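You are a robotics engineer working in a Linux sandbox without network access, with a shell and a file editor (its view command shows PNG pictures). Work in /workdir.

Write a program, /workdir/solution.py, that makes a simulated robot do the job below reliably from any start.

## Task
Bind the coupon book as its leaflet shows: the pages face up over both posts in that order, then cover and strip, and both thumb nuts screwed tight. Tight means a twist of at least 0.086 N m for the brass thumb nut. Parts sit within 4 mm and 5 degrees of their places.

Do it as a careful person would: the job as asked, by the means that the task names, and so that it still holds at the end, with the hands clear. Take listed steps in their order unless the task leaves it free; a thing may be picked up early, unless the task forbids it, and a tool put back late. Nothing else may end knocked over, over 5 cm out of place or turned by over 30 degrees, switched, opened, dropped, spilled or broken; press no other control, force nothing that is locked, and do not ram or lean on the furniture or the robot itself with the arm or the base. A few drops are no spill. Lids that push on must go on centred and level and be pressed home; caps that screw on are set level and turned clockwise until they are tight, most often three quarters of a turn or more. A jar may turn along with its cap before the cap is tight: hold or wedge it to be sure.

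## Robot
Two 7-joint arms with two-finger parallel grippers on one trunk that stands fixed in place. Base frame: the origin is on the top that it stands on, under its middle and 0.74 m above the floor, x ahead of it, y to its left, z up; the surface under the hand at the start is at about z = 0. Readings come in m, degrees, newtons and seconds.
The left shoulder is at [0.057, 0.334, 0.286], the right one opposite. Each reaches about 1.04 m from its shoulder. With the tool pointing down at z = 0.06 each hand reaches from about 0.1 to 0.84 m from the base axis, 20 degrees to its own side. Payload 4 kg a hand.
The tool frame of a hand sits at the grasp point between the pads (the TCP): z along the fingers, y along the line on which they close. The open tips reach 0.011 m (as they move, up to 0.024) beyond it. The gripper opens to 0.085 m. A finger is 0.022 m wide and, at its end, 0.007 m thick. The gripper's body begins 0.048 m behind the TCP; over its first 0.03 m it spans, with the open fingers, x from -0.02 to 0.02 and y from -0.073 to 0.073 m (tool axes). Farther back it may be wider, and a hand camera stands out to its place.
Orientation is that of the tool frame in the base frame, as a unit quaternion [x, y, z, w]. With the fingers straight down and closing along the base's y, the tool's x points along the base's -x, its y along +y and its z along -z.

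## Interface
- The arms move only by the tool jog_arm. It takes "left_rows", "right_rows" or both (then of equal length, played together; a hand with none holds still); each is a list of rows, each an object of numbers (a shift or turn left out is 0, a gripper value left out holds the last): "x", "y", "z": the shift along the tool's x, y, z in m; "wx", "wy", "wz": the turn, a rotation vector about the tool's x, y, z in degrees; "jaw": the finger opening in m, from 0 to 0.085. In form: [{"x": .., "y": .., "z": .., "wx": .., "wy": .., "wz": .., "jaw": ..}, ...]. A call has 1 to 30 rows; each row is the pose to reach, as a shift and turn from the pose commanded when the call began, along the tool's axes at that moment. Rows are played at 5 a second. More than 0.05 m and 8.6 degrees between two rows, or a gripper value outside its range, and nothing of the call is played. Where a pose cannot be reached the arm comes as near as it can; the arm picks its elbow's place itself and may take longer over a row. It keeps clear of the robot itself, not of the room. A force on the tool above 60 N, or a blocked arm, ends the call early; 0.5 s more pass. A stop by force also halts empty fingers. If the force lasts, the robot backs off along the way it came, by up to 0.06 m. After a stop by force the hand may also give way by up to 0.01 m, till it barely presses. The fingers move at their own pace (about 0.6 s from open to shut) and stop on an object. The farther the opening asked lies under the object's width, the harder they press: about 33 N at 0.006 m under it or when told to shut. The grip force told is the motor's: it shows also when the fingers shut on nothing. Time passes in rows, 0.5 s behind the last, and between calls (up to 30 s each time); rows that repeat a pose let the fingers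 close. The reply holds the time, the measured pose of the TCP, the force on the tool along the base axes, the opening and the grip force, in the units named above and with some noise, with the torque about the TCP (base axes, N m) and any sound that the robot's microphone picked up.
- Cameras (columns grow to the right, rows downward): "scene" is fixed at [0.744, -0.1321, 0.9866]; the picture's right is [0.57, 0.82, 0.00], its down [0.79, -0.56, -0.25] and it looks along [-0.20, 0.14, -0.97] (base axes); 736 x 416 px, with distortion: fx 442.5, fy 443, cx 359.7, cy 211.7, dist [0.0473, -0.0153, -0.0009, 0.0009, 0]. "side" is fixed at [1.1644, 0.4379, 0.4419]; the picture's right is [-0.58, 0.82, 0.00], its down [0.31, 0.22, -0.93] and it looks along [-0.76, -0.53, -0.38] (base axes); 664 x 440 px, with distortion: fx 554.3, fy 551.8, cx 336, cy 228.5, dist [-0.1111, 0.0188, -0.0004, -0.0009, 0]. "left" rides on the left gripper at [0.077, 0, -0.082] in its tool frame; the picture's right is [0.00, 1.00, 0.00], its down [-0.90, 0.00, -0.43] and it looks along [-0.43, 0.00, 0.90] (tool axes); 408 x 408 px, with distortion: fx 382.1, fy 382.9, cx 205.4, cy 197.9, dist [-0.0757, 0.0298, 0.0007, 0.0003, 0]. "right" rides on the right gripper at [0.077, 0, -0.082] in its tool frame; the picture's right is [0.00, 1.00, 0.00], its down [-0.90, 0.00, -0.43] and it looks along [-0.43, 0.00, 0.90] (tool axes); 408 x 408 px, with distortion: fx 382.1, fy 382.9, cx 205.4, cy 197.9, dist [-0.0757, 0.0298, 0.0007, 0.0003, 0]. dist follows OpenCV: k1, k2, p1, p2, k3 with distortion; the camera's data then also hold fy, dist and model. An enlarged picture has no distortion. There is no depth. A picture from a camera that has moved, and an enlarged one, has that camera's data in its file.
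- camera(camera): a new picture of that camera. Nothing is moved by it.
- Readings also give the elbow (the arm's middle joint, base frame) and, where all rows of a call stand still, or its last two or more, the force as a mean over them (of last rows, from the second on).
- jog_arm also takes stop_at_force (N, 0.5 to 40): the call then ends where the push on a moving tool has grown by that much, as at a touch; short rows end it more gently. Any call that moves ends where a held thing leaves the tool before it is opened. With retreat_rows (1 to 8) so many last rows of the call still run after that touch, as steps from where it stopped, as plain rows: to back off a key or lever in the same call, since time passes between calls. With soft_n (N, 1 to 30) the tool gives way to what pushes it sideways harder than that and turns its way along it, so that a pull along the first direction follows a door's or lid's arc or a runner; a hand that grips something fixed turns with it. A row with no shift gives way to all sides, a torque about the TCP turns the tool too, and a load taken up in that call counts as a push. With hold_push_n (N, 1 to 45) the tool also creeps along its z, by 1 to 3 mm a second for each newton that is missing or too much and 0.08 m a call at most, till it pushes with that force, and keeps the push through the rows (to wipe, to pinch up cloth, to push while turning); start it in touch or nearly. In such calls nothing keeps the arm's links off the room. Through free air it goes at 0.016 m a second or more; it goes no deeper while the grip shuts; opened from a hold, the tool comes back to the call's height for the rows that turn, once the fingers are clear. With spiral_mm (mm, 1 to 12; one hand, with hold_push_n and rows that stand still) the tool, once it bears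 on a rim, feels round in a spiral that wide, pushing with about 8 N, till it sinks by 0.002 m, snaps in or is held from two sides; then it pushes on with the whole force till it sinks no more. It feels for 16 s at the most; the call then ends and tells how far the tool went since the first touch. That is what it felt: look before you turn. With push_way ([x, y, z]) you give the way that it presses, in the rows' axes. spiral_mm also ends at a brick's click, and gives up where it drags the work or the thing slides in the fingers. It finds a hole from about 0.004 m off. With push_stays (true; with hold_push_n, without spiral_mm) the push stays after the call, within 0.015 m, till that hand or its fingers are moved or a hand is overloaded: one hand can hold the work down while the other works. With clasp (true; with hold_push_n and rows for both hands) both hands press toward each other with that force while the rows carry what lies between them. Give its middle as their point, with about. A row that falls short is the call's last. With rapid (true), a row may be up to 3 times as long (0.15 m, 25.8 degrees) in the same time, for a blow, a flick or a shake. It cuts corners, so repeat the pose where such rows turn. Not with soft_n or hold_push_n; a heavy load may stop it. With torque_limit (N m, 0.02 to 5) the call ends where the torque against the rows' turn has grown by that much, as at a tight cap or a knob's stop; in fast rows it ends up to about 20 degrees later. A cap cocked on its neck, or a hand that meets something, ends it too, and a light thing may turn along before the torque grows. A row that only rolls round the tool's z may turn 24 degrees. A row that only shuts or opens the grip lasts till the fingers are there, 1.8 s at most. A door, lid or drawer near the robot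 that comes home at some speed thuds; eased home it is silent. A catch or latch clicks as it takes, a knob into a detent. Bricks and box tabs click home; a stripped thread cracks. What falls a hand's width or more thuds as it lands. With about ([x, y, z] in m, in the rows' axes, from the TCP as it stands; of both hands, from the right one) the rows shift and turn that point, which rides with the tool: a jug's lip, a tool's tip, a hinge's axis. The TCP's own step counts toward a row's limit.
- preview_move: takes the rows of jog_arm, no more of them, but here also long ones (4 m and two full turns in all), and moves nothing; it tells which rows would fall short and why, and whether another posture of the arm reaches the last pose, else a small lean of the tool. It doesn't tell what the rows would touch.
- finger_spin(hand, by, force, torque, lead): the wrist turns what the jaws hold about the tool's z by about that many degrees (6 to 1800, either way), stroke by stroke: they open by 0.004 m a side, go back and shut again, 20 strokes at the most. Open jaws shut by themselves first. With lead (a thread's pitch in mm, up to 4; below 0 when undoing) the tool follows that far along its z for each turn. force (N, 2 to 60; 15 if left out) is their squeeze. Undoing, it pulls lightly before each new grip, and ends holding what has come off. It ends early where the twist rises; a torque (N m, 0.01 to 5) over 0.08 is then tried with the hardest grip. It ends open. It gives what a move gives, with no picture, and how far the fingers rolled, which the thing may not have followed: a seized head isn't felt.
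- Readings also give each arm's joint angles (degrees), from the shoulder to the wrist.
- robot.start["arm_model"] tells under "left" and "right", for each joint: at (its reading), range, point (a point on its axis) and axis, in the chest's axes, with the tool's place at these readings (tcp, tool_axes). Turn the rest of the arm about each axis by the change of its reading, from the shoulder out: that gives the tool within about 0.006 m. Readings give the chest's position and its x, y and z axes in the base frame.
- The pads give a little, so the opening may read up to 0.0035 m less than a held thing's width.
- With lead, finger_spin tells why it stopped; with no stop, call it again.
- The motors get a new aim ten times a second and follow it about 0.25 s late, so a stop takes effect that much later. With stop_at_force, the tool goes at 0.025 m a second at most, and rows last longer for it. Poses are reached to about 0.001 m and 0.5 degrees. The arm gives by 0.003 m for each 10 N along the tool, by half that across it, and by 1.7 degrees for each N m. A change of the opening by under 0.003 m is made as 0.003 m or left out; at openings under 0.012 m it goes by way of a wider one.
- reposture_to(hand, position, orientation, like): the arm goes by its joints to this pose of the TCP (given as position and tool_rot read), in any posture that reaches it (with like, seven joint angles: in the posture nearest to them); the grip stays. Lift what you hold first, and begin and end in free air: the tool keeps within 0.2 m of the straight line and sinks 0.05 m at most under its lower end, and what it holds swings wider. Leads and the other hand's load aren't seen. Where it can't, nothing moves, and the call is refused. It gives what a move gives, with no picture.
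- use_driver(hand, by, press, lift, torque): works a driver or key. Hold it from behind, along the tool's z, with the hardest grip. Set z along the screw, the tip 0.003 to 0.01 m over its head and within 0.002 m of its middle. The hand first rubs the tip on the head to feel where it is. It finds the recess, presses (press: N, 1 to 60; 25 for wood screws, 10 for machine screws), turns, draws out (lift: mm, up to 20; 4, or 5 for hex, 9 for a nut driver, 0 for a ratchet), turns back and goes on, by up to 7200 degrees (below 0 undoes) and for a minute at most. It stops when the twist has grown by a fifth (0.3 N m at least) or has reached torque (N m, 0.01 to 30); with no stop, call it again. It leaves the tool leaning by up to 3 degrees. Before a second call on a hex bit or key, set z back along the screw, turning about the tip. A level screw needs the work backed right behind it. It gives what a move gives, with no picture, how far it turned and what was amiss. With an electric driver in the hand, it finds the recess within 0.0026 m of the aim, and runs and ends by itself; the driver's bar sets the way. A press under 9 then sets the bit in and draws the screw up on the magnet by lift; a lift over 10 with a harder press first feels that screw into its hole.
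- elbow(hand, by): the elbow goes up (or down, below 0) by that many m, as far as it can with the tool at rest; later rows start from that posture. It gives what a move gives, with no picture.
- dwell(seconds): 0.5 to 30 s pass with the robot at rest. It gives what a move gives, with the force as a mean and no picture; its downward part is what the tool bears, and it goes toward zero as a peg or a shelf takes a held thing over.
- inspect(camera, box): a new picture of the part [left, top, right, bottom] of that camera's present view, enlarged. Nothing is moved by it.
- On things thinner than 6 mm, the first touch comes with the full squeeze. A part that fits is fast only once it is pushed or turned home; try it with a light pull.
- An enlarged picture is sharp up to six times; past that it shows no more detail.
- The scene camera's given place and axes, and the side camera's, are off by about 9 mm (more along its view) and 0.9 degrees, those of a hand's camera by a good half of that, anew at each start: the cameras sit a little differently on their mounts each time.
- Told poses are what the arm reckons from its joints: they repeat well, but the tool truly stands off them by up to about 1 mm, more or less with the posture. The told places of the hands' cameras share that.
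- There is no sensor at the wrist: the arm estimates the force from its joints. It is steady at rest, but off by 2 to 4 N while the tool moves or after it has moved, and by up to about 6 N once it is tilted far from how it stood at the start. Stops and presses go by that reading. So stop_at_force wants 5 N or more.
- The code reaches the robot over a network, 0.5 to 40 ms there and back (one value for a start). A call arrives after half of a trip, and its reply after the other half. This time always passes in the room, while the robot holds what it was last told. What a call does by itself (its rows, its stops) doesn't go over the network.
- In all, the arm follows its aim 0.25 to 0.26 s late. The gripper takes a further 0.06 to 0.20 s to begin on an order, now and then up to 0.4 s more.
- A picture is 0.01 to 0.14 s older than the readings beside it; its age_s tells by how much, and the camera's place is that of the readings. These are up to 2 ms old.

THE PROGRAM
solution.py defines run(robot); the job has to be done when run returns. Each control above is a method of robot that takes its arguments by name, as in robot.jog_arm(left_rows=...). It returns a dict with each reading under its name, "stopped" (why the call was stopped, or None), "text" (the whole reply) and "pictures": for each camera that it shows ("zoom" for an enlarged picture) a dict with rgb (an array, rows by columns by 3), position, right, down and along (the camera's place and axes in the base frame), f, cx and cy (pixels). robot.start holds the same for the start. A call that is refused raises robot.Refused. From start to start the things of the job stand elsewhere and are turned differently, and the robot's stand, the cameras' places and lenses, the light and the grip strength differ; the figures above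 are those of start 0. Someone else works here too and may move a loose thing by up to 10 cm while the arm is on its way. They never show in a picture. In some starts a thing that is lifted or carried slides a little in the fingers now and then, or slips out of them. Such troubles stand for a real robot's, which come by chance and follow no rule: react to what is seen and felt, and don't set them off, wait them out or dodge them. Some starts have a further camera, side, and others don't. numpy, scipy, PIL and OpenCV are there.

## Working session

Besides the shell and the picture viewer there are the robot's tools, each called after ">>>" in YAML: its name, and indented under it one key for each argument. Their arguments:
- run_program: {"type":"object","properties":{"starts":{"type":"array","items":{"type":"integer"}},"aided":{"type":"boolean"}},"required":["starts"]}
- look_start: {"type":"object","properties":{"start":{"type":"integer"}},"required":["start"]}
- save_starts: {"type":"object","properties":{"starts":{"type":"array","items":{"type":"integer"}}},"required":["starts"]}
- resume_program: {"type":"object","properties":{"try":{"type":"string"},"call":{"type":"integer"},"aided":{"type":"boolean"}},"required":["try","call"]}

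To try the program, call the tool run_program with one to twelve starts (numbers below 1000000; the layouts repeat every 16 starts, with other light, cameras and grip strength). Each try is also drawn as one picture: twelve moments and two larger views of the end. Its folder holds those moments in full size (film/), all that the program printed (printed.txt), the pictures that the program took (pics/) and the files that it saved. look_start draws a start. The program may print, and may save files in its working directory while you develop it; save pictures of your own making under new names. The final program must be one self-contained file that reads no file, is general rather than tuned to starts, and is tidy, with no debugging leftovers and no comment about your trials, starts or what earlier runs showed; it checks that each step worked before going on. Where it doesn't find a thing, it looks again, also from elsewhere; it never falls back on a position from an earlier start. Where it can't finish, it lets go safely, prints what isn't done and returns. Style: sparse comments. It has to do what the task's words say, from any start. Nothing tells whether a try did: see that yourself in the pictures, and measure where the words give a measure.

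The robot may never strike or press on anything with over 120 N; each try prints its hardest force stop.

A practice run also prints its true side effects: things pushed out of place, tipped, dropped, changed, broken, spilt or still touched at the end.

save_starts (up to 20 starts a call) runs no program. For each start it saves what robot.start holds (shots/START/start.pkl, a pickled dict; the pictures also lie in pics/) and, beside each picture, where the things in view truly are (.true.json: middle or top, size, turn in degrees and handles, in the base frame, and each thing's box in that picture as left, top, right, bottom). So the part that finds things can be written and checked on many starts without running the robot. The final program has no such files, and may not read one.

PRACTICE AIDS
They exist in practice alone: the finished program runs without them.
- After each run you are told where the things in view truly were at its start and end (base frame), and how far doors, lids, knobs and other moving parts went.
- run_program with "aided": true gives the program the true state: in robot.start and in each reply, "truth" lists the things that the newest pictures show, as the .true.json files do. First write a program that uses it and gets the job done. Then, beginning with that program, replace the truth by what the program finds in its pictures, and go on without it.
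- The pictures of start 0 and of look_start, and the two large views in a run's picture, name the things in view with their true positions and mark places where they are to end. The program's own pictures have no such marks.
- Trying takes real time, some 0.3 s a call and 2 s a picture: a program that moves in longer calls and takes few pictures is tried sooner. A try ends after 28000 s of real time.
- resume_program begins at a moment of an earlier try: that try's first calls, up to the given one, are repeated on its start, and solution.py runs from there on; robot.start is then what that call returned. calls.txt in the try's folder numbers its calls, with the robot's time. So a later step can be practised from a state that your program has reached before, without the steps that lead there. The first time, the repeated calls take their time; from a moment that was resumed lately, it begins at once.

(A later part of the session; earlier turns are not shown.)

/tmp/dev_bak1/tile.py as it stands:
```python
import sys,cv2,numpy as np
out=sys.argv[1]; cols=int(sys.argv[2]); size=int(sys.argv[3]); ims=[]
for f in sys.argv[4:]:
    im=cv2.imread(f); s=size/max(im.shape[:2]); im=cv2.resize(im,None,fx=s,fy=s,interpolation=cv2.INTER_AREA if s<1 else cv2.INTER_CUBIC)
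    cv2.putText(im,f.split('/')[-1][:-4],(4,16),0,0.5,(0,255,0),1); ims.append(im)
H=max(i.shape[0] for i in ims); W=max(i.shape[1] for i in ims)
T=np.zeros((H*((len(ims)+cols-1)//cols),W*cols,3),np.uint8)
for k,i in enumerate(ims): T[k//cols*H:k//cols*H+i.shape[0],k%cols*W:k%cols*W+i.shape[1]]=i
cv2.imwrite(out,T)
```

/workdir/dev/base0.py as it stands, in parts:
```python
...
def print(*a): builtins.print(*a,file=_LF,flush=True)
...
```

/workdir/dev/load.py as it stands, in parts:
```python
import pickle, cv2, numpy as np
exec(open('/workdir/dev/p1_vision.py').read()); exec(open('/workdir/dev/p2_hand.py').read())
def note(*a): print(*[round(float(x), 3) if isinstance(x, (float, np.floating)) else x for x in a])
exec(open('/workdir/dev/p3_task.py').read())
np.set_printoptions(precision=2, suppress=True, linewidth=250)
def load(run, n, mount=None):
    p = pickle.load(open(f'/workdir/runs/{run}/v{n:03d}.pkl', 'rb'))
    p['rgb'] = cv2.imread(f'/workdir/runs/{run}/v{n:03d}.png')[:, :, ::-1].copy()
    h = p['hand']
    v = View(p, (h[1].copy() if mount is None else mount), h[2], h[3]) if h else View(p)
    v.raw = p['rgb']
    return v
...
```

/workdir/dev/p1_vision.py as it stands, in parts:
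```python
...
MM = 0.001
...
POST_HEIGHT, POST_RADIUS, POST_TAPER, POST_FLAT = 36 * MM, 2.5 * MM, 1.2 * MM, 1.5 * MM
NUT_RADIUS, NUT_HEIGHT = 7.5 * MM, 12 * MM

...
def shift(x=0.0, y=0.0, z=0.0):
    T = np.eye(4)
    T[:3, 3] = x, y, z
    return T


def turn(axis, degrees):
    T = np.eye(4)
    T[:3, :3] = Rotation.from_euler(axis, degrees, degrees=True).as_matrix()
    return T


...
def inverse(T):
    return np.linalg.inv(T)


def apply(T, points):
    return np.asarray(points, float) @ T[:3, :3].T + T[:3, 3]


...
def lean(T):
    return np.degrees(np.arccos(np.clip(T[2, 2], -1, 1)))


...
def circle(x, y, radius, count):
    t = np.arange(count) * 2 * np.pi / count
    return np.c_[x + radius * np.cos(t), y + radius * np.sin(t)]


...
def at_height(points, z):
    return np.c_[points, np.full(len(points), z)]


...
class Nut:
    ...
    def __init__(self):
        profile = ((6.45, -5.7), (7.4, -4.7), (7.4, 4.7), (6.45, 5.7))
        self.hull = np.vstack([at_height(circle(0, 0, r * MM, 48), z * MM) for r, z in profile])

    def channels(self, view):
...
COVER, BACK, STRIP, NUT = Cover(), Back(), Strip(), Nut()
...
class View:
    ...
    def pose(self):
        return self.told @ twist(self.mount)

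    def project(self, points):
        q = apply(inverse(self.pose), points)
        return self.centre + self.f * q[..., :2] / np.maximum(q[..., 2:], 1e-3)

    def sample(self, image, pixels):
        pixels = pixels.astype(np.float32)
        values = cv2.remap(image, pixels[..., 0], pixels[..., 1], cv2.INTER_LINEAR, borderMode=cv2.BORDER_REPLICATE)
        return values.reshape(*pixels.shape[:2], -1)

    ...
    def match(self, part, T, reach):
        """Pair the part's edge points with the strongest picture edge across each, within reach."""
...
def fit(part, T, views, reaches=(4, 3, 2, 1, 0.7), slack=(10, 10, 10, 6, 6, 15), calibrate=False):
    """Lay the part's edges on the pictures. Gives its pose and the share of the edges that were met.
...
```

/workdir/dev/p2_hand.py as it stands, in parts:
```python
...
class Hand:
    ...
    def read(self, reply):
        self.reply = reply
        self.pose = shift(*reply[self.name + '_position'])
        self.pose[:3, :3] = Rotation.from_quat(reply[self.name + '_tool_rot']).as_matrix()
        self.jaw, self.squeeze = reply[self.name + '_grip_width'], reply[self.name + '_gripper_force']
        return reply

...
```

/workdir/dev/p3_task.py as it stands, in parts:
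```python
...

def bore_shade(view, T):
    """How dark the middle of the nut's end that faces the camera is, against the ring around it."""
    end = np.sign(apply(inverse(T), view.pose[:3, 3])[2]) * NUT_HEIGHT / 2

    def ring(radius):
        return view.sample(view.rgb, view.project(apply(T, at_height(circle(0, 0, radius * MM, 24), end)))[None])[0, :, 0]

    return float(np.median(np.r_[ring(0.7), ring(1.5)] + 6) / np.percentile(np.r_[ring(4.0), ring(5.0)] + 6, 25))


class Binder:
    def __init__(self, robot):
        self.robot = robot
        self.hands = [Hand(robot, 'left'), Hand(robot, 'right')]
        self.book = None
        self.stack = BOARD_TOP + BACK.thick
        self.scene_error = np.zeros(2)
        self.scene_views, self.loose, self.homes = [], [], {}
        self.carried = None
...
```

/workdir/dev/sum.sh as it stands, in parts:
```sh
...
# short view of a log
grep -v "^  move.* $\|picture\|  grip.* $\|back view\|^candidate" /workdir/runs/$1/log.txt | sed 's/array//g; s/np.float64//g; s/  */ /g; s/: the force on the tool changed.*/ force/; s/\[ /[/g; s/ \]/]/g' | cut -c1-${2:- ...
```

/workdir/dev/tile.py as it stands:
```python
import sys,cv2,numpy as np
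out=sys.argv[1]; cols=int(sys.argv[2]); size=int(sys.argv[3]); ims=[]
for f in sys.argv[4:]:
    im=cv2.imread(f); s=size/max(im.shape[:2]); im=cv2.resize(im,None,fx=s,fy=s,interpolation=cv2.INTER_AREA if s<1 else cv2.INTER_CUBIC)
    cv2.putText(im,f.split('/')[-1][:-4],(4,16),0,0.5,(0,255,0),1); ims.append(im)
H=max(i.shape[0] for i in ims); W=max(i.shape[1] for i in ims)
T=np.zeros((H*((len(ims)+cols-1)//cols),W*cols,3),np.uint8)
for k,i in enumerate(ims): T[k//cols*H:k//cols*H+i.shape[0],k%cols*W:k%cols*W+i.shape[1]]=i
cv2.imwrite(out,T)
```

View /tmp/a.png

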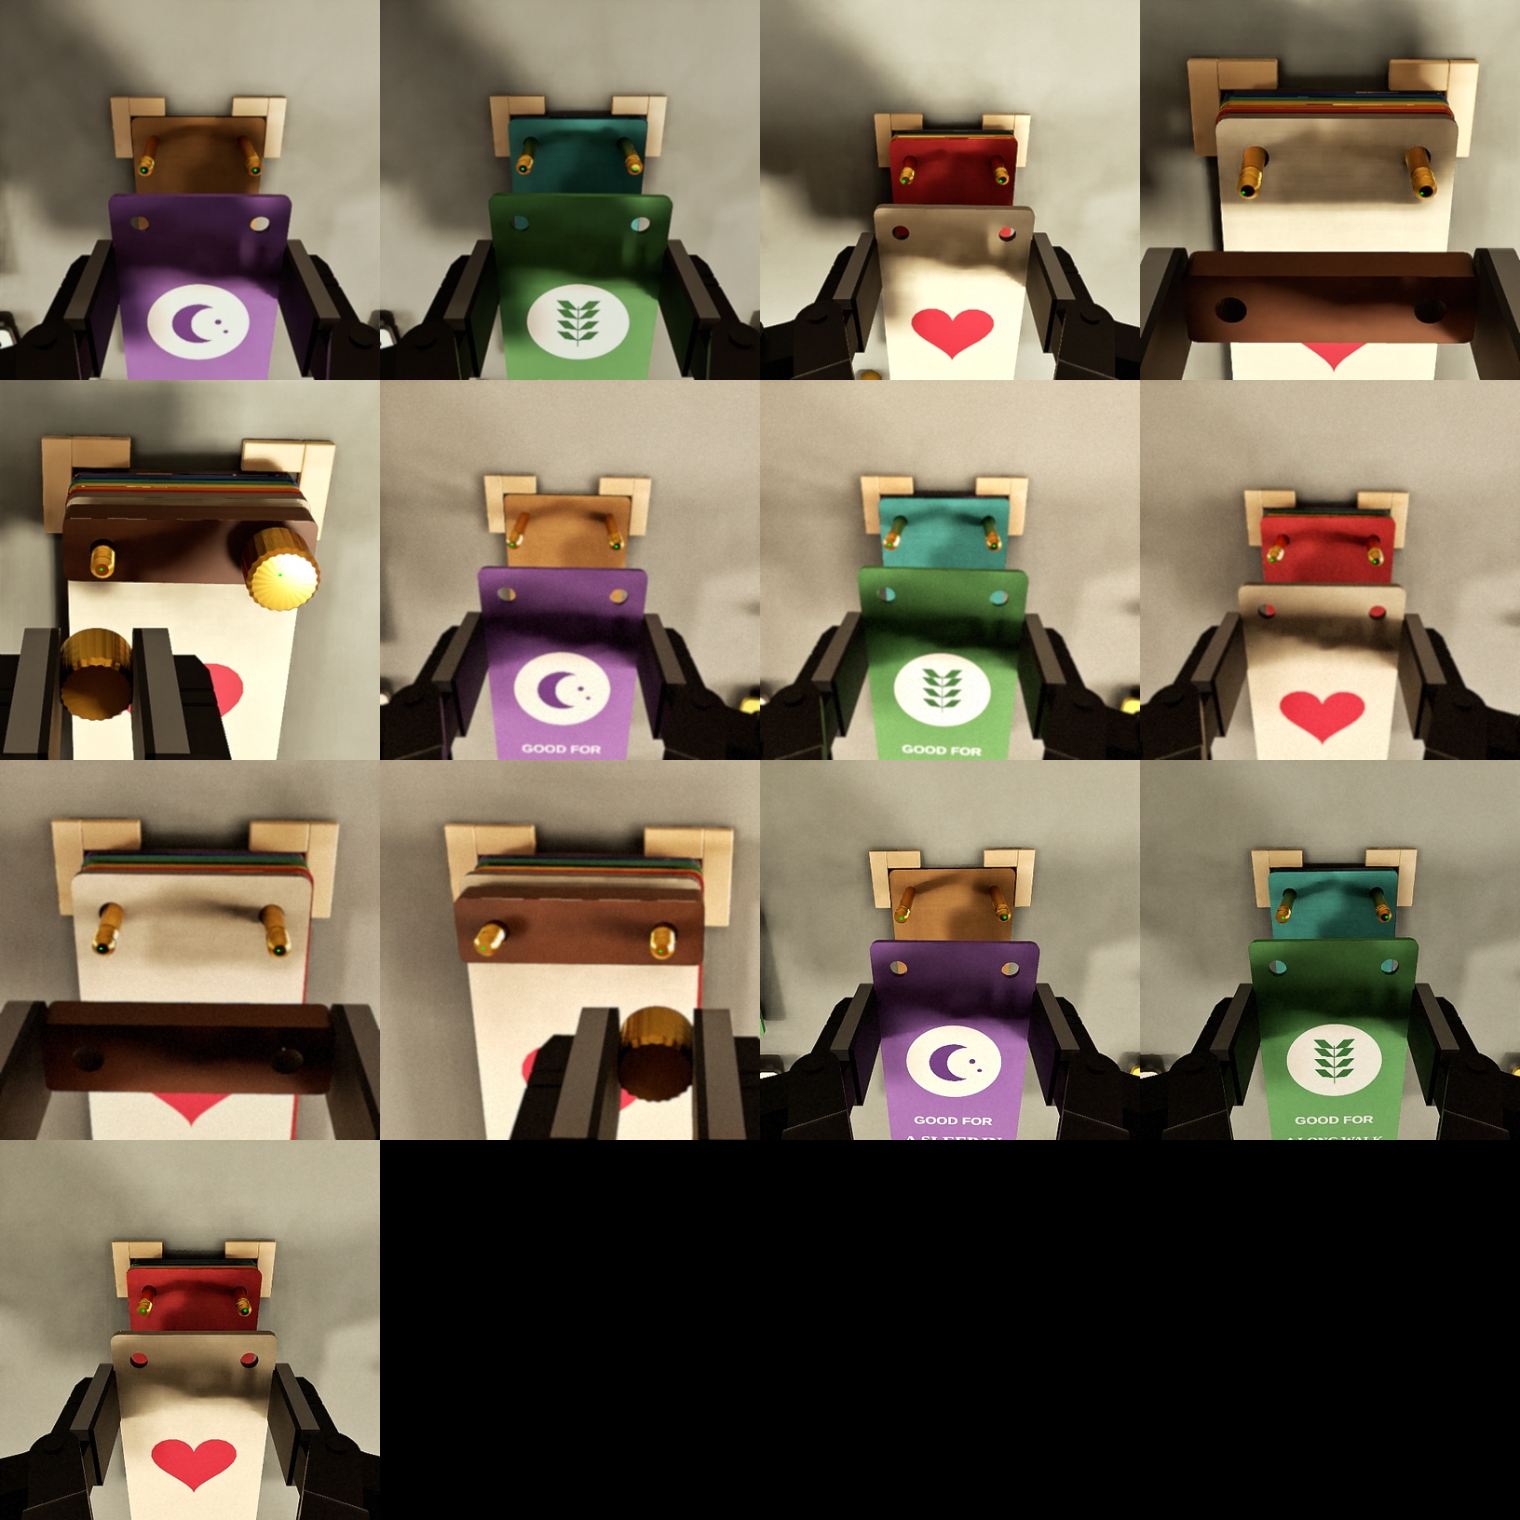

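```bash
cd /workdir && sed -n 523,660p runs/013_start3/log.txt | grep -v "picture" | sed 's/array//g; s/np.float64//g; s/  */ /g; s/: the force on the tool changed.*/ force/; s/\[ /[/g; s/ \]/]/g' | cut -c1-190
```

```text
 move left [377.64 81.26 120.] miss [-0.35 0.15 0.1] [-0.11 0.11 0.13] F [1.9, 2.1, 2.1] jaw 0.085 0.1 q [4. 37. -50. 110. -143. -51. -74.] 841.7 
small nut [((0.43), ([328.89, 93.76]))]
 move left [336.58 87.36 85.] miss [0.14 0.6 -0.8] [-0.25 -0.03 0.06] F [0.2, -0.1, 0.2] jaw 0.085 0.1 q [3. 42. -56. 118. -131. -47. -49.] 845.2 
 move left [336.53 100.21 85.] miss [-0.07 -0.44 -0.9] [-0.29 0.14 0.14] F [-0.4, 0.8, 3.3] jaw 0.085 0.0 q [14. 32. -36. 120. -148. -37. -112.] 849.6 
fit nut [328.16 95.64 16.2] [328.5 95.33 16.81] 88.175 89.24 [0.47 0.88 0.86 0.6 0.65 0.43 0.86]
 move left [318.5 95.66 85.] miss [-0.3 0.06 -0.5] [-0.11 0.35 0.37] F [0.5, -1.2, 2.1] jaw 0.085 0.0 q [8. 36. -48. 122. -138. -40. -83.] 853.4 
shade end [1.0232337713241577]
 move left [336.94 95.06 85.] miss [0.01 -0.36 -0.6] [0.09 0.24 -0.17] F [1.0, 0.6, 1.7] jaw 0.085 0.0 q [-6. 61. -82. 118. -113. -70. 62.] 859.6 
 move left [338.49 95.01 85.] miss [-0.23 -0.5 0.1] [0.12 0.11 0.14] F [1.3, -0.1, 0.7] jaw 0.085 0.2 q [-6. 63. -84. 118. -112. -73. 75.] 860.8 
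shade end [1.0232337713241577, 0.21317915618419647]
grasp nut [327.5 95.36 36.66] 178.141 0.0 room -8.063 roll -39.56 of 4
 move left [328.35 95.34 85.] miss [0.22 0.6 -0.3] [0.24 0.08 0.19] F [-0.4, 0.8, 2.0] jaw 0.027 0.0 q [6. 38. -51. 120. -135. -44. -70.] 867.1 
 move left [327.5 95.36 58.66] miss [-0.38 0.48 -0.56] [0.23 0.11 0.25] F [0.6, 0.5, 1.4] jaw 0.027 0.0 q [11. 39. -43. 122. -134. -37. -85.] 868.5 
still there [0.13 -0.03 -0.62] 0.916
 move left [327.63 95.34 36.18] miss [0.56 -0.28 -0.39] [0.23 0.11 0.14] F [0.9, 0.8, 0.0] jaw 0.027 0.0 q [13. 42. -41. 122. -130. -34. -89.] 873.2 
 move left [327.63 95.34 36.66] miss [0.47 -0.18 0.23] [0.23 0.11 0.14] F [1.3, 0.3, 0.1] jaw 0.027 0.1 q [13. 42. -41. 122. -130. -35. -88.] 873.9 
 grip 0.011 -> 0.014 18.2 [1.3, 0.0, 0.2] 
 move left [327.63 95.34 51.66] miss [0.46 -0.48 0.13] [0.23 0.11 0.25] F [-1.3, -0.1, 0.3] jaw 0.014 18.8 q [11. 40. -43. 122. -132. -37. -86.] 876.6 
lay 0.151 [503.13 419.26 32.38] 150.21 40.609
 move left [503.13 419.26 85.] miss [-0.48 -0.59 -0.2] [0.06 0.22 0.24] F [-0.4, 0.3, 0.6] jaw 0.014 18.0 q [-46. 50. -57. 102. -130. -57. -2.] 882.1 
 preview every row is in reach
 move left [503.13 419.26 44.38] miss [1.38 0.26 0.22] [0.17 -0.33 -0.13] F [3.1, 0.9, 4.9] jaw 0.014 18.4 q [-69. 65. -28. 131. -112. 40. 23.] 885.6 
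 move left [503.13 419.26 26.38] miss [16.65 0.28 8.98] [0.11 -0.38 0.04] F [-0.7, -1.0, 3.0] jaw 0.014 18.5 q [-69. 65. -28. 131. -112. 40. 23.] 886.3 stopped in row 1 (left hand) force
 move left [503. 419. 45.7] miss [-0.03 -0.56 0.48] [-0.03 0.19 0.11] F [2.0, -1.6, 2.7] jaw 0.014 18.5 q [-69. 65. -28. 130. -112. 40. 23.] 887.0 
 grip 0.023 -> 0.023 0.0 [0.8, -0.7, 3.0] 
 move left [503.13 419.26 85.] miss [-1.48 -0.13 0.71] [-0.05 0.25 0.13] F [0.5, 0.6, 0.0] jaw 0.023 0.1 q [-47. 51. -59. 102. -128. -58. -3.] 893.1 
 move left [518.72 410.33 120.] miss [-0.51 -0.88 0.6] [-0. 0.46 0.13] F [1.7, -2.6, 0.2] jaw 0.085 0.0 q [-42. 45. -54. 98. -138. -59. -27.] 895.1 
small nut [((0.74), ([512.47, 414.08])), ((0.24), ([593.72, 331.58]))]
 move left [520.16 407.68 85.] miss [-0.66 -0.39 -0.3] [0.01 0.36 0.02] F [-1.1, -1.5, -0.5] jaw 0.085 0.0 q [-45. 54. -61. 99. -127. -61. 5.] 898.6 
 move left [520.11 420.53 85.] miss [0.1 -0.91 0.41] [-0.51 0.06 -0.08] F [1.0, 0.2, 2.7] jaw 0.085 0.0 q [-38. 45. -43. 99. -142. -51. -61.] 903.1 
fit nut [512.96 414.75 16.19] [512.19 414.84 14.87] 90.434 1.0 [0.82 0.43 0.52 0.37 0.32 0.44 0.54]
shade top [0.6174235939979553, 0.7319524884223938]
grasp nut [512.19 414.84 36.73] -164.79 0.0 room 8.869 roll -5.14 of 106
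 move left [512.19 414.84 58.73] miss [0.08 -0.25 -0.02] [-0.58 0.04 0.19] F [0.1, -0.5, 0.1] jaw 0.026 0.0 q [-40. 49. -47. 102. -135. -50. -43.] 907.0 
still there [0.01 -0.02 -0.17] 0.881
 move left [512.19 414.82 36.24] miss [-0.45 -0.22 -0.54] [-0.48 0.17 0.3] F [2.0, 0.9, 2.0] jaw 0.026 0.0 q [-38. 51. -44. 102. -133. -47. -45.] 911.7 
 move left [512.19 414.82 36.73] miss [-0.39 -0.1 -0.92] [-0.48 0.17 0.3] F [2.0, 0.8, 2.1] jaw 0.026 0.0 q [-38. 51. -44. 102. -133. -47. -45.] 912.4 
 grip 0.011 -> 0.014 18.8 [2.4, 0.8, 0.1] 
 move left [512.19 414.82 51.73] miss [-0.11 -0.33 -0.32] [-0.48 0.17 0.3] F [-0.2, 1.2, 0.0] jaw 0.014 18.7 q [-39. 49. -46. 102. -134. -49. -44.] 914.9 
 move left [391.95 81.1 86.63] miss [-0.54 -0.1 -0.14] [-0.38 0.13 0.14] F [0.0, 0.9, 1.3] jaw 0.014 18.8 q [3. 43. -50. 109. -138. -48. -76.] 920.1 
held nut (([-3.29, 0.02, 24.86]), ([1.12, -1.3 , -164.91])) 0.927 (0, 3, 0) was [-0.29 0. 21.63]
 move left [389.02 81.18 89.9] miss [-0.31 -0.13 -0.41] [-0.24 0.2 0.14] F [0.1, 1.0, -0.2] jaw 0.014 19.1 q [3. 42. -50. 110. -138. -49. -76.] 922.0 
held nut (([-3.49, 0.27, 25.12]), ([1.07, -1.12, -164.91])) 0.957 (0, 0, 0) was [-3.29 0.02 24.86]
posts [-0.46 -0.94 0.65 -0.42 -0.94 0.62] 0.553 (0, -1.5)
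 move left [377.22 81.77 84.79] miss [-0.12 -0.42 0.52] [-0.36 0.15 0.14] F [0.8, 0.1, -0.4] jaw 0.014 19.1 q [4. 42. -50. 112. -138. -47. -78.] 925.1 
 move left [377.22 81.77 81.79] miss [-0.22 0.77 -0.31] [-0.36 0.15 0.14] F [-0.3, 1.6, 0.8] jaw 0.014 19.0 q [4. 42. -50. 112. -137. -46. -78.] 925.8 
 move left [377.22 81.77 79.29] miss [0.48 -0.12 0.12] [-0.36 0.15 0.14] F [1.3, 1.1, 0.6] jaw 0.014 18.6 q [4. 42. -49. 112. -137. -46. -78.] 926.6 
 move left [377.22 81.77 70.79] miss [-0.14 0.2 1.51] [-0.36 0.15 0.14] F [-0.3, 1.7, 6.3] jaw 0.014 18.4 q [5. 43. -48. 112. -136. -45. -79.] 929.7 
held nut (([-3.45, -0.11, 25.61]), ([1.26, -1.1 , -164.91])) 0.712 (0, 0, 0) was [-3.49 0.27 25.12]
sunk 4.957 drop 8.119 holes [0.04 -0.71]
 grip 0.025 -> 0.026 0.1 [-0.1, 0.0, 2.3] 
 move left [377.58 82.06 95.79] miss [0.11 -0.23 0.42] [-0.36 0.26 0.13] F [-0.1, -0.4, 0.4] jaw 0.026 0.2 q [3. 41. -51. 111. -139. -48. -76.] 933.6 
 move left [379.86 99.82 95.] miss [-0.26 -0.39 0.4] [-0.23 0.11 0.25] F [-0.1, -0.7, 2.1] jaw 0.085 0.1 q [1. 40. -51. 113. -138. -48. -77.] 934.8 
strip under nut [0.42 1.07 -0.63] 0.773
nut on post 1 [0.22 0.09 8.84] 0.065 [0.02 0.02 0.02 0.1]
 move left [377.78 81.91 120.] miss [-0.78 0.31 0.4] [-0.23 0.34 0.02] F [-0.4, 0.3, 1.6] jaw 0.085 0.0 q [2. 38. -53. 110. -141. -52. -76.] 936.8 
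small nut [((0.83), ([337.78, 76.91]))]
 move left [345.46 70.51 85.] miss [-0.05 0.19 0.5] [0.12 0.32 -0.09] F [0.0, -0.2, -0.7] jaw 0.085 0.0 q [4. 45. -60. 115. -128. -51. -52.] 940.3 
 move left [345.42 83.37 85.] miss [-0.4 0.14 -0.1] [-0.29 0.14 0.03] F [1.7, -0.2, 1.3] jaw 0.085 0.1 q [13. 35. -39. 117. -145. -40. -115.] 944.6 
fit nut [337.18 75.71 13.92] [336.73 76.89 15.42] 89.892 0.496 [0.81 0.36 0.5 0.38 0.32 0.52 0.54]
shade top [0.39680543541908264, 0.30191266536712646]
grasp nut [334.24 72.55 35.28] -119.79 0.0 room 3.895 roll -103.53 of 22
 move left [334.24 72.55 57.28] miss [-0.32 0.36 0.02] [-0.41 0.03 -0.11] F [-0.1, -0.7, 1.3] jaw 0.026 0.0 q [22. 36. -30. 118. -147. -33. -136.] 948.2 
still there [-0.25 0.12 0.15] 0.822
 move left [333.99 72.67 34.8] miss [0.07 -0.15 -0.6] [-0.41 0.03 -0.11] F [0.3, -1.2, 0.7] jaw 0.026 0.1 q [24. 39. -27. 120. -144. -29. -138.] 952.9 
 move left [333.99 72.67 35.28] miss [0.17 0.03 0.22] [-0.51 -0.03 -0.11] F [0.5, -1.4, 0.0] jaw 0.026 0.0 q [24. 39. -27. 120. -144. -29. -138.] 953.6 
 grip 0.011 -> 0.015 16.8 [0.6, -1.5, 0.0] 
 move left [333.99 72.67 50.28] miss [0.3 0.06 -0.48] [-0.51 -0.03 -0.11] F [2.2, -1.9, 0.8] jaw 0.015 17.5 q [22. 37. -29. 119. -146. -32. -136.] 956.8 
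lay 0.152 [501.54 420.16 32.38] 150.21 40.759
 move left [501.54 420.16 85.] miss [-0.83 -1.18 0.01] [-0.18 0.64 0.24] F [1.8, -2.3, 2.7] jaw 0.015 16.9 q [-47. 51. -60. 102. -128. -58. -3.] 962.7 
 preview every row is in reach
 move left [501.54 420.16 44.38] miss [1.51 -0.48 0.39] [-0.1 -0.1 -0.] F [2.4, -0.3, 17.8] jaw 0.015 17.6 q [-68. 64. -26. 130. -110. 41. 21.] 966.3 
 move left [501.54 420.16 26.38] miss [17.21 -0.72 9.21] [-0.05 -0.28 -0.29] F [2.7, -0.2, 1.8] jaw 0.015 17.7 q [-68. 64. -26. 130. -110. 42. 21.] 967.0 stopped in row 1 (left hand) force
 move left [501.9 420.7 46.3] miss [0.04 -0.17 0.13] [-0.04 0.33 0.25] F [2.4, 1.0, 5.0] jaw 0.015 17.4 q [-68. 64. -26. 130. -110. 42. 21.] 967.7 
 grip 0.023 -> 0.023 0.0 [1.6, -0.4, 5.1] 
 move left [501.54 420.16 85.] miss [-0.91 -0.32 0.61] [-0.04 0.72 0.24] F [0.7, -1.4, 0.6] jaw 0.023 0.0 q [8. 37. 30. 105. -27. 45. -114.] 973.5 
 move left [518.72 410.33 120.] miss [-0.82 -0.88 0.12] [-0.35 0.69 0.13] F [0.4, 0.6, 0.7] jaw 0.085 0.0 q [16. 37. 41. 100. -30. 53. -143.] 975.5 
small nut [((0.71), ([514.97, 411.58])), ((0.21), ([592.47, 330.33]))]
 move left [522.66 405.18 85.] miss [-0.78 0.24 0.41] [0.06 0.83 0.02] F [-0.8, 0.0, 2.6] jaw 0.085 0.2 q [9. 38. 28. 101. -25. 46. -108.] 979.0 
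 move left [522.61 418.03 85.] miss [-0.64 -1.42 -0.08] [-0.83 -0.06 0.18] F [0.9, 0.6, 1.5] jaw 0.085 0.1 q [21. 46. 54. 101. -45. 56. -170.] 983.6 
fit nut [514.22 412.25 16.2] [513.68 412.34 16.69] -119.244 93.433 [0.39 0.83 0.27 0.54 0.5 0.76 0.84]
 move left [504.99 417.21 85.] miss [-0.92 0.19 0.01] [-0.35 0.92 0.12] F [0.8, -0.4, 0.7] jaw 0.085 0.1 q [12. 39. 36. 104. -32. 47. -110.] 988.0 
shade end [0.34375080466270447]
grasp nut [514.55 411.85 36.54] -29.302 0.0 room 8.686 roll -141.042 of 4
 move left [513.81 412.26 85.] miss [0.3 -4.9 -0.14] [-0.38 -0.63 -66.43] F [0.8, 1.0, -0.2] jaw 0.026 0.0 q [31. 87. 110. 104. -83. 109. -175.] 993.2 
 move left [513.68 412.34 120.] miss [0.22 0.14 -0.] [-0.34 -0. 0.36] F [0.4, 1.4, 0.7] jaw 0.085 0.0 q [33. 72. 98. 101. -70. 94. -111.] 996.2 
small nut [((0.7), ([514.93, 412.34])), ((0.25), ([593.68, 332.34]))]
 move left [522.62 405.94 85.] miss [-0.14 0.17 0.7] [-0.03 0.25 0.17] F [-0.9, 1.4, 0.1] jaw 0.085 0.1 q [34. 71. 91. 102. -72. 88. -73.] 999.5 
 move left [522.57 418.79 85.] miss [-0.01 -0.41 -0.1] [-0.04 0.11 0.14] F [2.8, -2.2, 1.5] jaw 0.085 0.2 q [32. 77. 98. 101. -76. 95. -150.] 1004.0 
fit nut [514.26 412.29 14.13] [513.78 412.31 16.43] -119.496 94.358 [0.4 0.83 0.29 0.55 0.43 0.56 0.83]
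 move left [505.14 417.21 85.] miss [-0.02 0.03 0.1] [0.11 -0.03 0.04] F [0.4, -1.9, 1.7] jaw 0.085 0.1 q [33. 72. 93. 104. -72. 88. -79.] 1008.3 
shade end [0.2982080280780792]
grasp nut [518.13 409.84 36.29] -29.587 0.0 room 8.433 roll -141.074 of 4
 move left [517.12 410.41 85.] miss [0.94 -6.03 -0.21] [-0.07 0.16 -66.97] F [1.0, 0.2, 1.6] jaw 0.026 0.1 q [30. 89. 112. 103. -84. 111. -175.] 1013.2 
 move left [513.78 412.31 120.] miss [0.62 -0.09 0.3] [-0.34 -0.12 -0.21] F [0.3, -0.5, 3.4] jaw 0.085 0.1 q [33. 74. 100. 101. -72. 97. -110.] 1016.1 
small nut [((0.71), ([515.03, 412.31])), ((0.25), ([593.78, 332.31]))]
 move left [522.71 405.91 85.] miss [0.62 0.14 0.2] [-0.43 0.16 0.02] F [0.0, -1.1, 2.1] jaw 0.085 0.1 q [34. 74. 94. 101. -74. 91. -72.] 1019.6 
 move left [522.67 418.76 85.] miss [-0.03 -0.07 0.5] [0.04 -0.11 -0.22] F [0.9, -0.5, 1.3] jaw 0.085 0.0 q [32. 79. 100. 101. -77. 98. -149.] 1024.1 
fit nut [514.36 412.26 14.14] [513.67 412.21 16.47] -119.099 93.794 [0.36 0.84 0.27 0.55 0.47 0.45 0.84]
 move left [504.98 417.07 85.] miss [0.34 0.36 0.5] [-0.36 -0.02 0.14] F [-0.4, 0.1, 0.7] jaw 0.085 0.0 q [33. 75. 96. 104. -74. 92. -78.] 1028.6 
shade end [0.3215469419956207]
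grasp nut [518.03 409.77 36.32] -29.21 0.0 room 8.467 roll -141.457 of 4
 move left [517.02 410.34 85.] miss [0.83 -5.75 0.01] [0.07 -0.16 -66.94] F [1.2, 0.7, 1.7] jaw 0.026 0.1 q [28. 93. 117. 103. -87. 118. -176.] 1033.5 
 move left [513.67 412.21 120.] miss [-0.07 -0.09 0.3] [-0. 0.23 -0.21] F [1.0, -0.4, 0.4] jaw 0.085 0.0 q [34. 73. 100. 101. -72. 96. -110.] 1036.5 
small nut [((0.7), ([514.92, 412.21])), ((0.21), ([593.67, 332.21]))]
 move left [522.6 405.82 85.] miss [0.29 0.04 0.5] [-0.11 0.04 0.02] F [0.2, -0.7, 1.8] jaw 0.085 0.0 q [34. 73. 94. 101. -73. 90. -72.] 1040.0 
```

```bash
cd /workdir && python3 -c "
import pickle
s=pickle.load(open('shots/0/start.pkl','rb'))
for side in ('left','right'):
    m=s['arm_model'][side]; print(m if side=='left' else '')
"; cat > /tmp/t.py <<'E'
exec(open('/workdir/dev/load.py').read())
import re
ims=[]
for run in ('013_start0','013_start3'):
    L=open(f'/workdir/runs/{run}/log.txt').read().split('\n'); pics=[]
    for l in L:
        m=re.match(r'  picture (\d+)',l)
        if m: pics.append(int(m.group(1)))
        if l.startswith('shade top'): ims+=[f'runs/{run}/v{n:03d}.png' for n in pics[-2:]]
        if l.startswith('shade end'): ims+=[f'runs/{run}/v{n:03d}.png' for n in pics[-1:]]
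print(' '.join(ims))
E
python3 dev/tile.py /tmp/a.png 6 260 $(python3 /tmp/t.py)
```

```text
{'at': [-38.0, 25.26, -61.0, 96.49, 23.16, 72.02, 152.0], 'range': [[-175.0, 175.0], [-126.0, 126.0], [-175.0, 175.0], [2.0, 145.0], [-175.0, 175.0], [-117.0, 117.0], [-175.0, 175.0]], 'point': [[0.06, 0.33, -0.1283], [0.0567, 0.3342, 0.0], [0.1235, 0.3945, 0.1903], [0.1922, 0.4443, 0.3829], [0.3653, 0.3457, 0.3212], [0.4542, 0.2983, 0.2886], [0.4544, 0.2982, 0.1211]], 'axis': [[0.0, 0.0, -1.0], [-0.6157, 0.788, 0.0], [0.3362, 0.2627, 0.9044], [0.3248, 0.8691, -0.3732], [0.8404, -0.4462, -0.3078], [0.4693, 0.8831, 0.0011], [0.0015, 0.0005, -1.0]], 'slides': [False, False, False, False, False, False, False], 'tcp': [0.4546, 0.2983, -0.0209], 'tool_axes': [[-1.0, -0.0003, -0.0015], [-0.0003, 1.0, 0.0005], [0.0015, 0.0005, -1.0]]}
```

View /tmp/a.png

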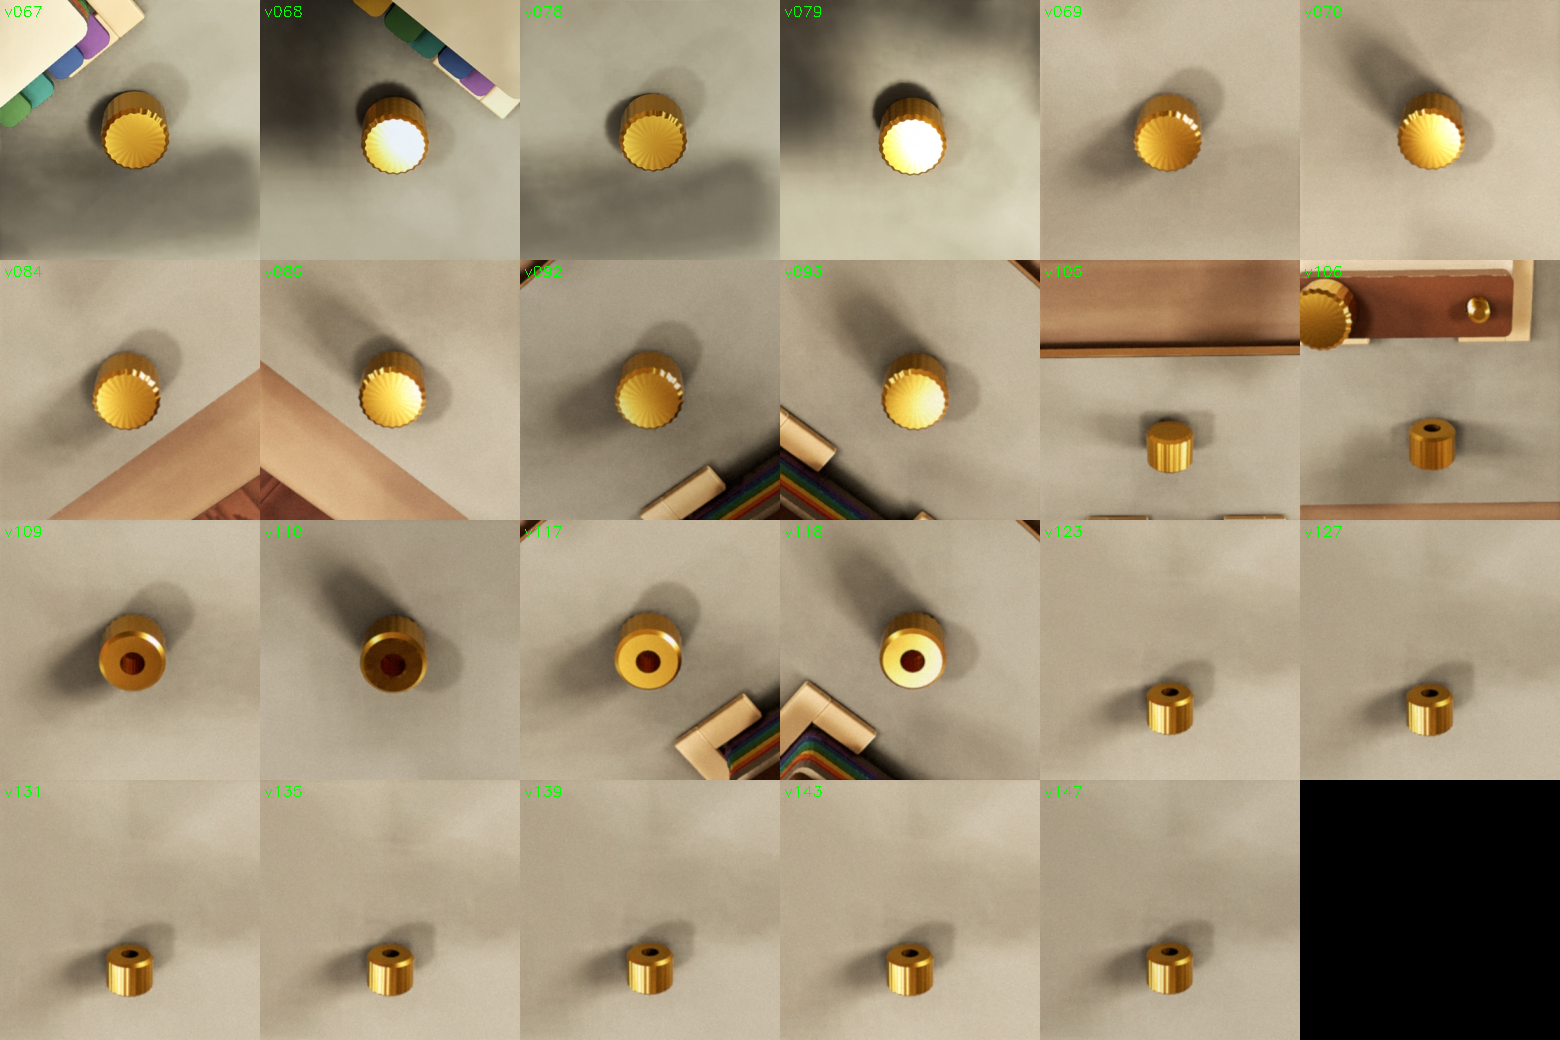

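```bash
cd /workdir && python3 - <<'E'
p='dev/p3_task.py'; s=open(p).read()
a=s.index("def bore_shade"); b=s.index("class Binder")
s=s[:a]+'''def bore_shade(view, T):
    """How bright the middle of the nut's end that faces the camera is, against the ring around it."""
    end = np.sign(apply(inverse(T), view.pose[:3, 3])[2]) * NUT_BODY / 2
    rings = np.array([view.project(apply(T, at_height(circle(0, 0, r * MM, 24), end))) for r in (1.2, 4.4)])
    inner, outer = view.sample(view.rgb, rings)[..., 1] + 4
    return float(np.median(inner / outer))


'''+s[b:]
open(p,'w').write(s)
p='dev/p1_vision.py'; s=open(p).read()
s=s.replace("NUT_RADIUS, NUT_HEIGHT = 7.5 * MM, 12 * MM","NUT_RADIUS, NUT_HEIGHT, NUT_BODY = 7.5 * MM, 12 * MM, 11.4 * MM")
s=s.replace("""        profile = ((6.45, -5.7), (7.4, -4.7), (7.4, 4.7), (6.45, 5.7))
        self.hull = np.vstack([at_height(circle(0, 0, r * MM, 48), z * MM) for r, z in profile])
""","""        profile = ((6.45 * MM, NUT_BODY / 2), (7.4 * MM, NUT_BODY / 2 - MM))
        self.hull = np.vstack([at_height(circle(0, 0, r, 48), end * z) for r, z in profile for end in (-1, 1)])
""")
open(p,'w').write(s)
E
cat > /tmp/t.py <<'E'
exec(open('/workdir/dev/load.py').read())
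import re
for run in ('013_start0','013_start3'):
    L=open(f'/workdir/runs/{run}/log.txt').read().split('\n'); pics=[]
    for l in L:
        m=re.match(r'  picture (\d+)',l)
        if m: pics.append(int(m.group(1)))
        if l.startswith('fit nut'):
            nums=[float(x) for x in re.findall(r'-?\d+\.\d*',l)]; c=shift(*np.array(nums[3:6])*MM); vs=[load(run,n) for n in pics[-2:]]
            starts = [c] + [c @ turn('z', about) @ turn('y', 90) for about in range(0, 180, 30)]
            T,met=max([fit(NUT, T, vs, reaches=(3, 3, 2.5, 2, 1.5, 1, 0.7), slack=(4, 4, 6, 12, 12, 12)) for T in starts],key=lambda p:p[1])
            print(pics[-2:],T[:3,3]*1000,round(lean(T)),round(met,2),[round(bore_shade(v,T),2) for v in vs])
        if l.startswith('shade end'):
            v=load(run,pics[-1]); print('   end',pics[-1],round(bore_shade(v,fit(NUT,T,[v],reaches=(1.5, 1, 0.7), slack=(1, 1, 1, 3, 3, 3))[0]),2))
E
python3 /tmp/t.py
```

```text
[67, 68] [532.76 -12.67  15.73] 5 0.77 [0.93, 1.02]
[78, 79] [487.28 -70.43  15.85] 5 0.76 [0.93, 1.0]
[69, 70] [556.7  164.99  15.73] 1 0.83 [0.99, 1.06]
[84, 85] [622.71  34.89  15.76] 1 0.81 [1.0, 1.06]
[92, 93] [335.13  89.49  15.77] 1 0.82 [1.02, 1.05]
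[103, 104] [328.47  95.32  16.89] 86 0.87 [1.03, 0.97]
   end 105 0.99
   end 106 0.12
[109, 110] [512.17 414.85  14.98] 1 0.83 [0.26, 0.25]
[117, 118] [336.63  76.92  15.69] 2 0.78 [0.11, 0.08]
[121, 122] [513.64 412.35  16.72] 90 0.84 [0.2, 1.04]
   end 123 0.14
[125, 126] [513.76 412.31  16.46] 90 0.84 [0.21, 1.06]
   end 127 0.12
[129, 130] [513.6  412.23  16.6 ] 89 0.86 [0.28, 1.08]
   end 131 0.14
[133, 134] [513.58 412.43  16.97] 90 0.84 [0.24, 1.1]
   end 135 0.14
[137, 138] [513.68 412.23  16.56] 88 0.85 [0.44, 1.0]
   end 139 0.22
[141, 142] [513.69 412.32  16.3 ] 88 0.85 [0.28, 1.04]
   end 143 0.15
[145, 146] [513.76 412.2   16.44] 88 0.85 [0.41, 1.01]
   end 147 0.25
```

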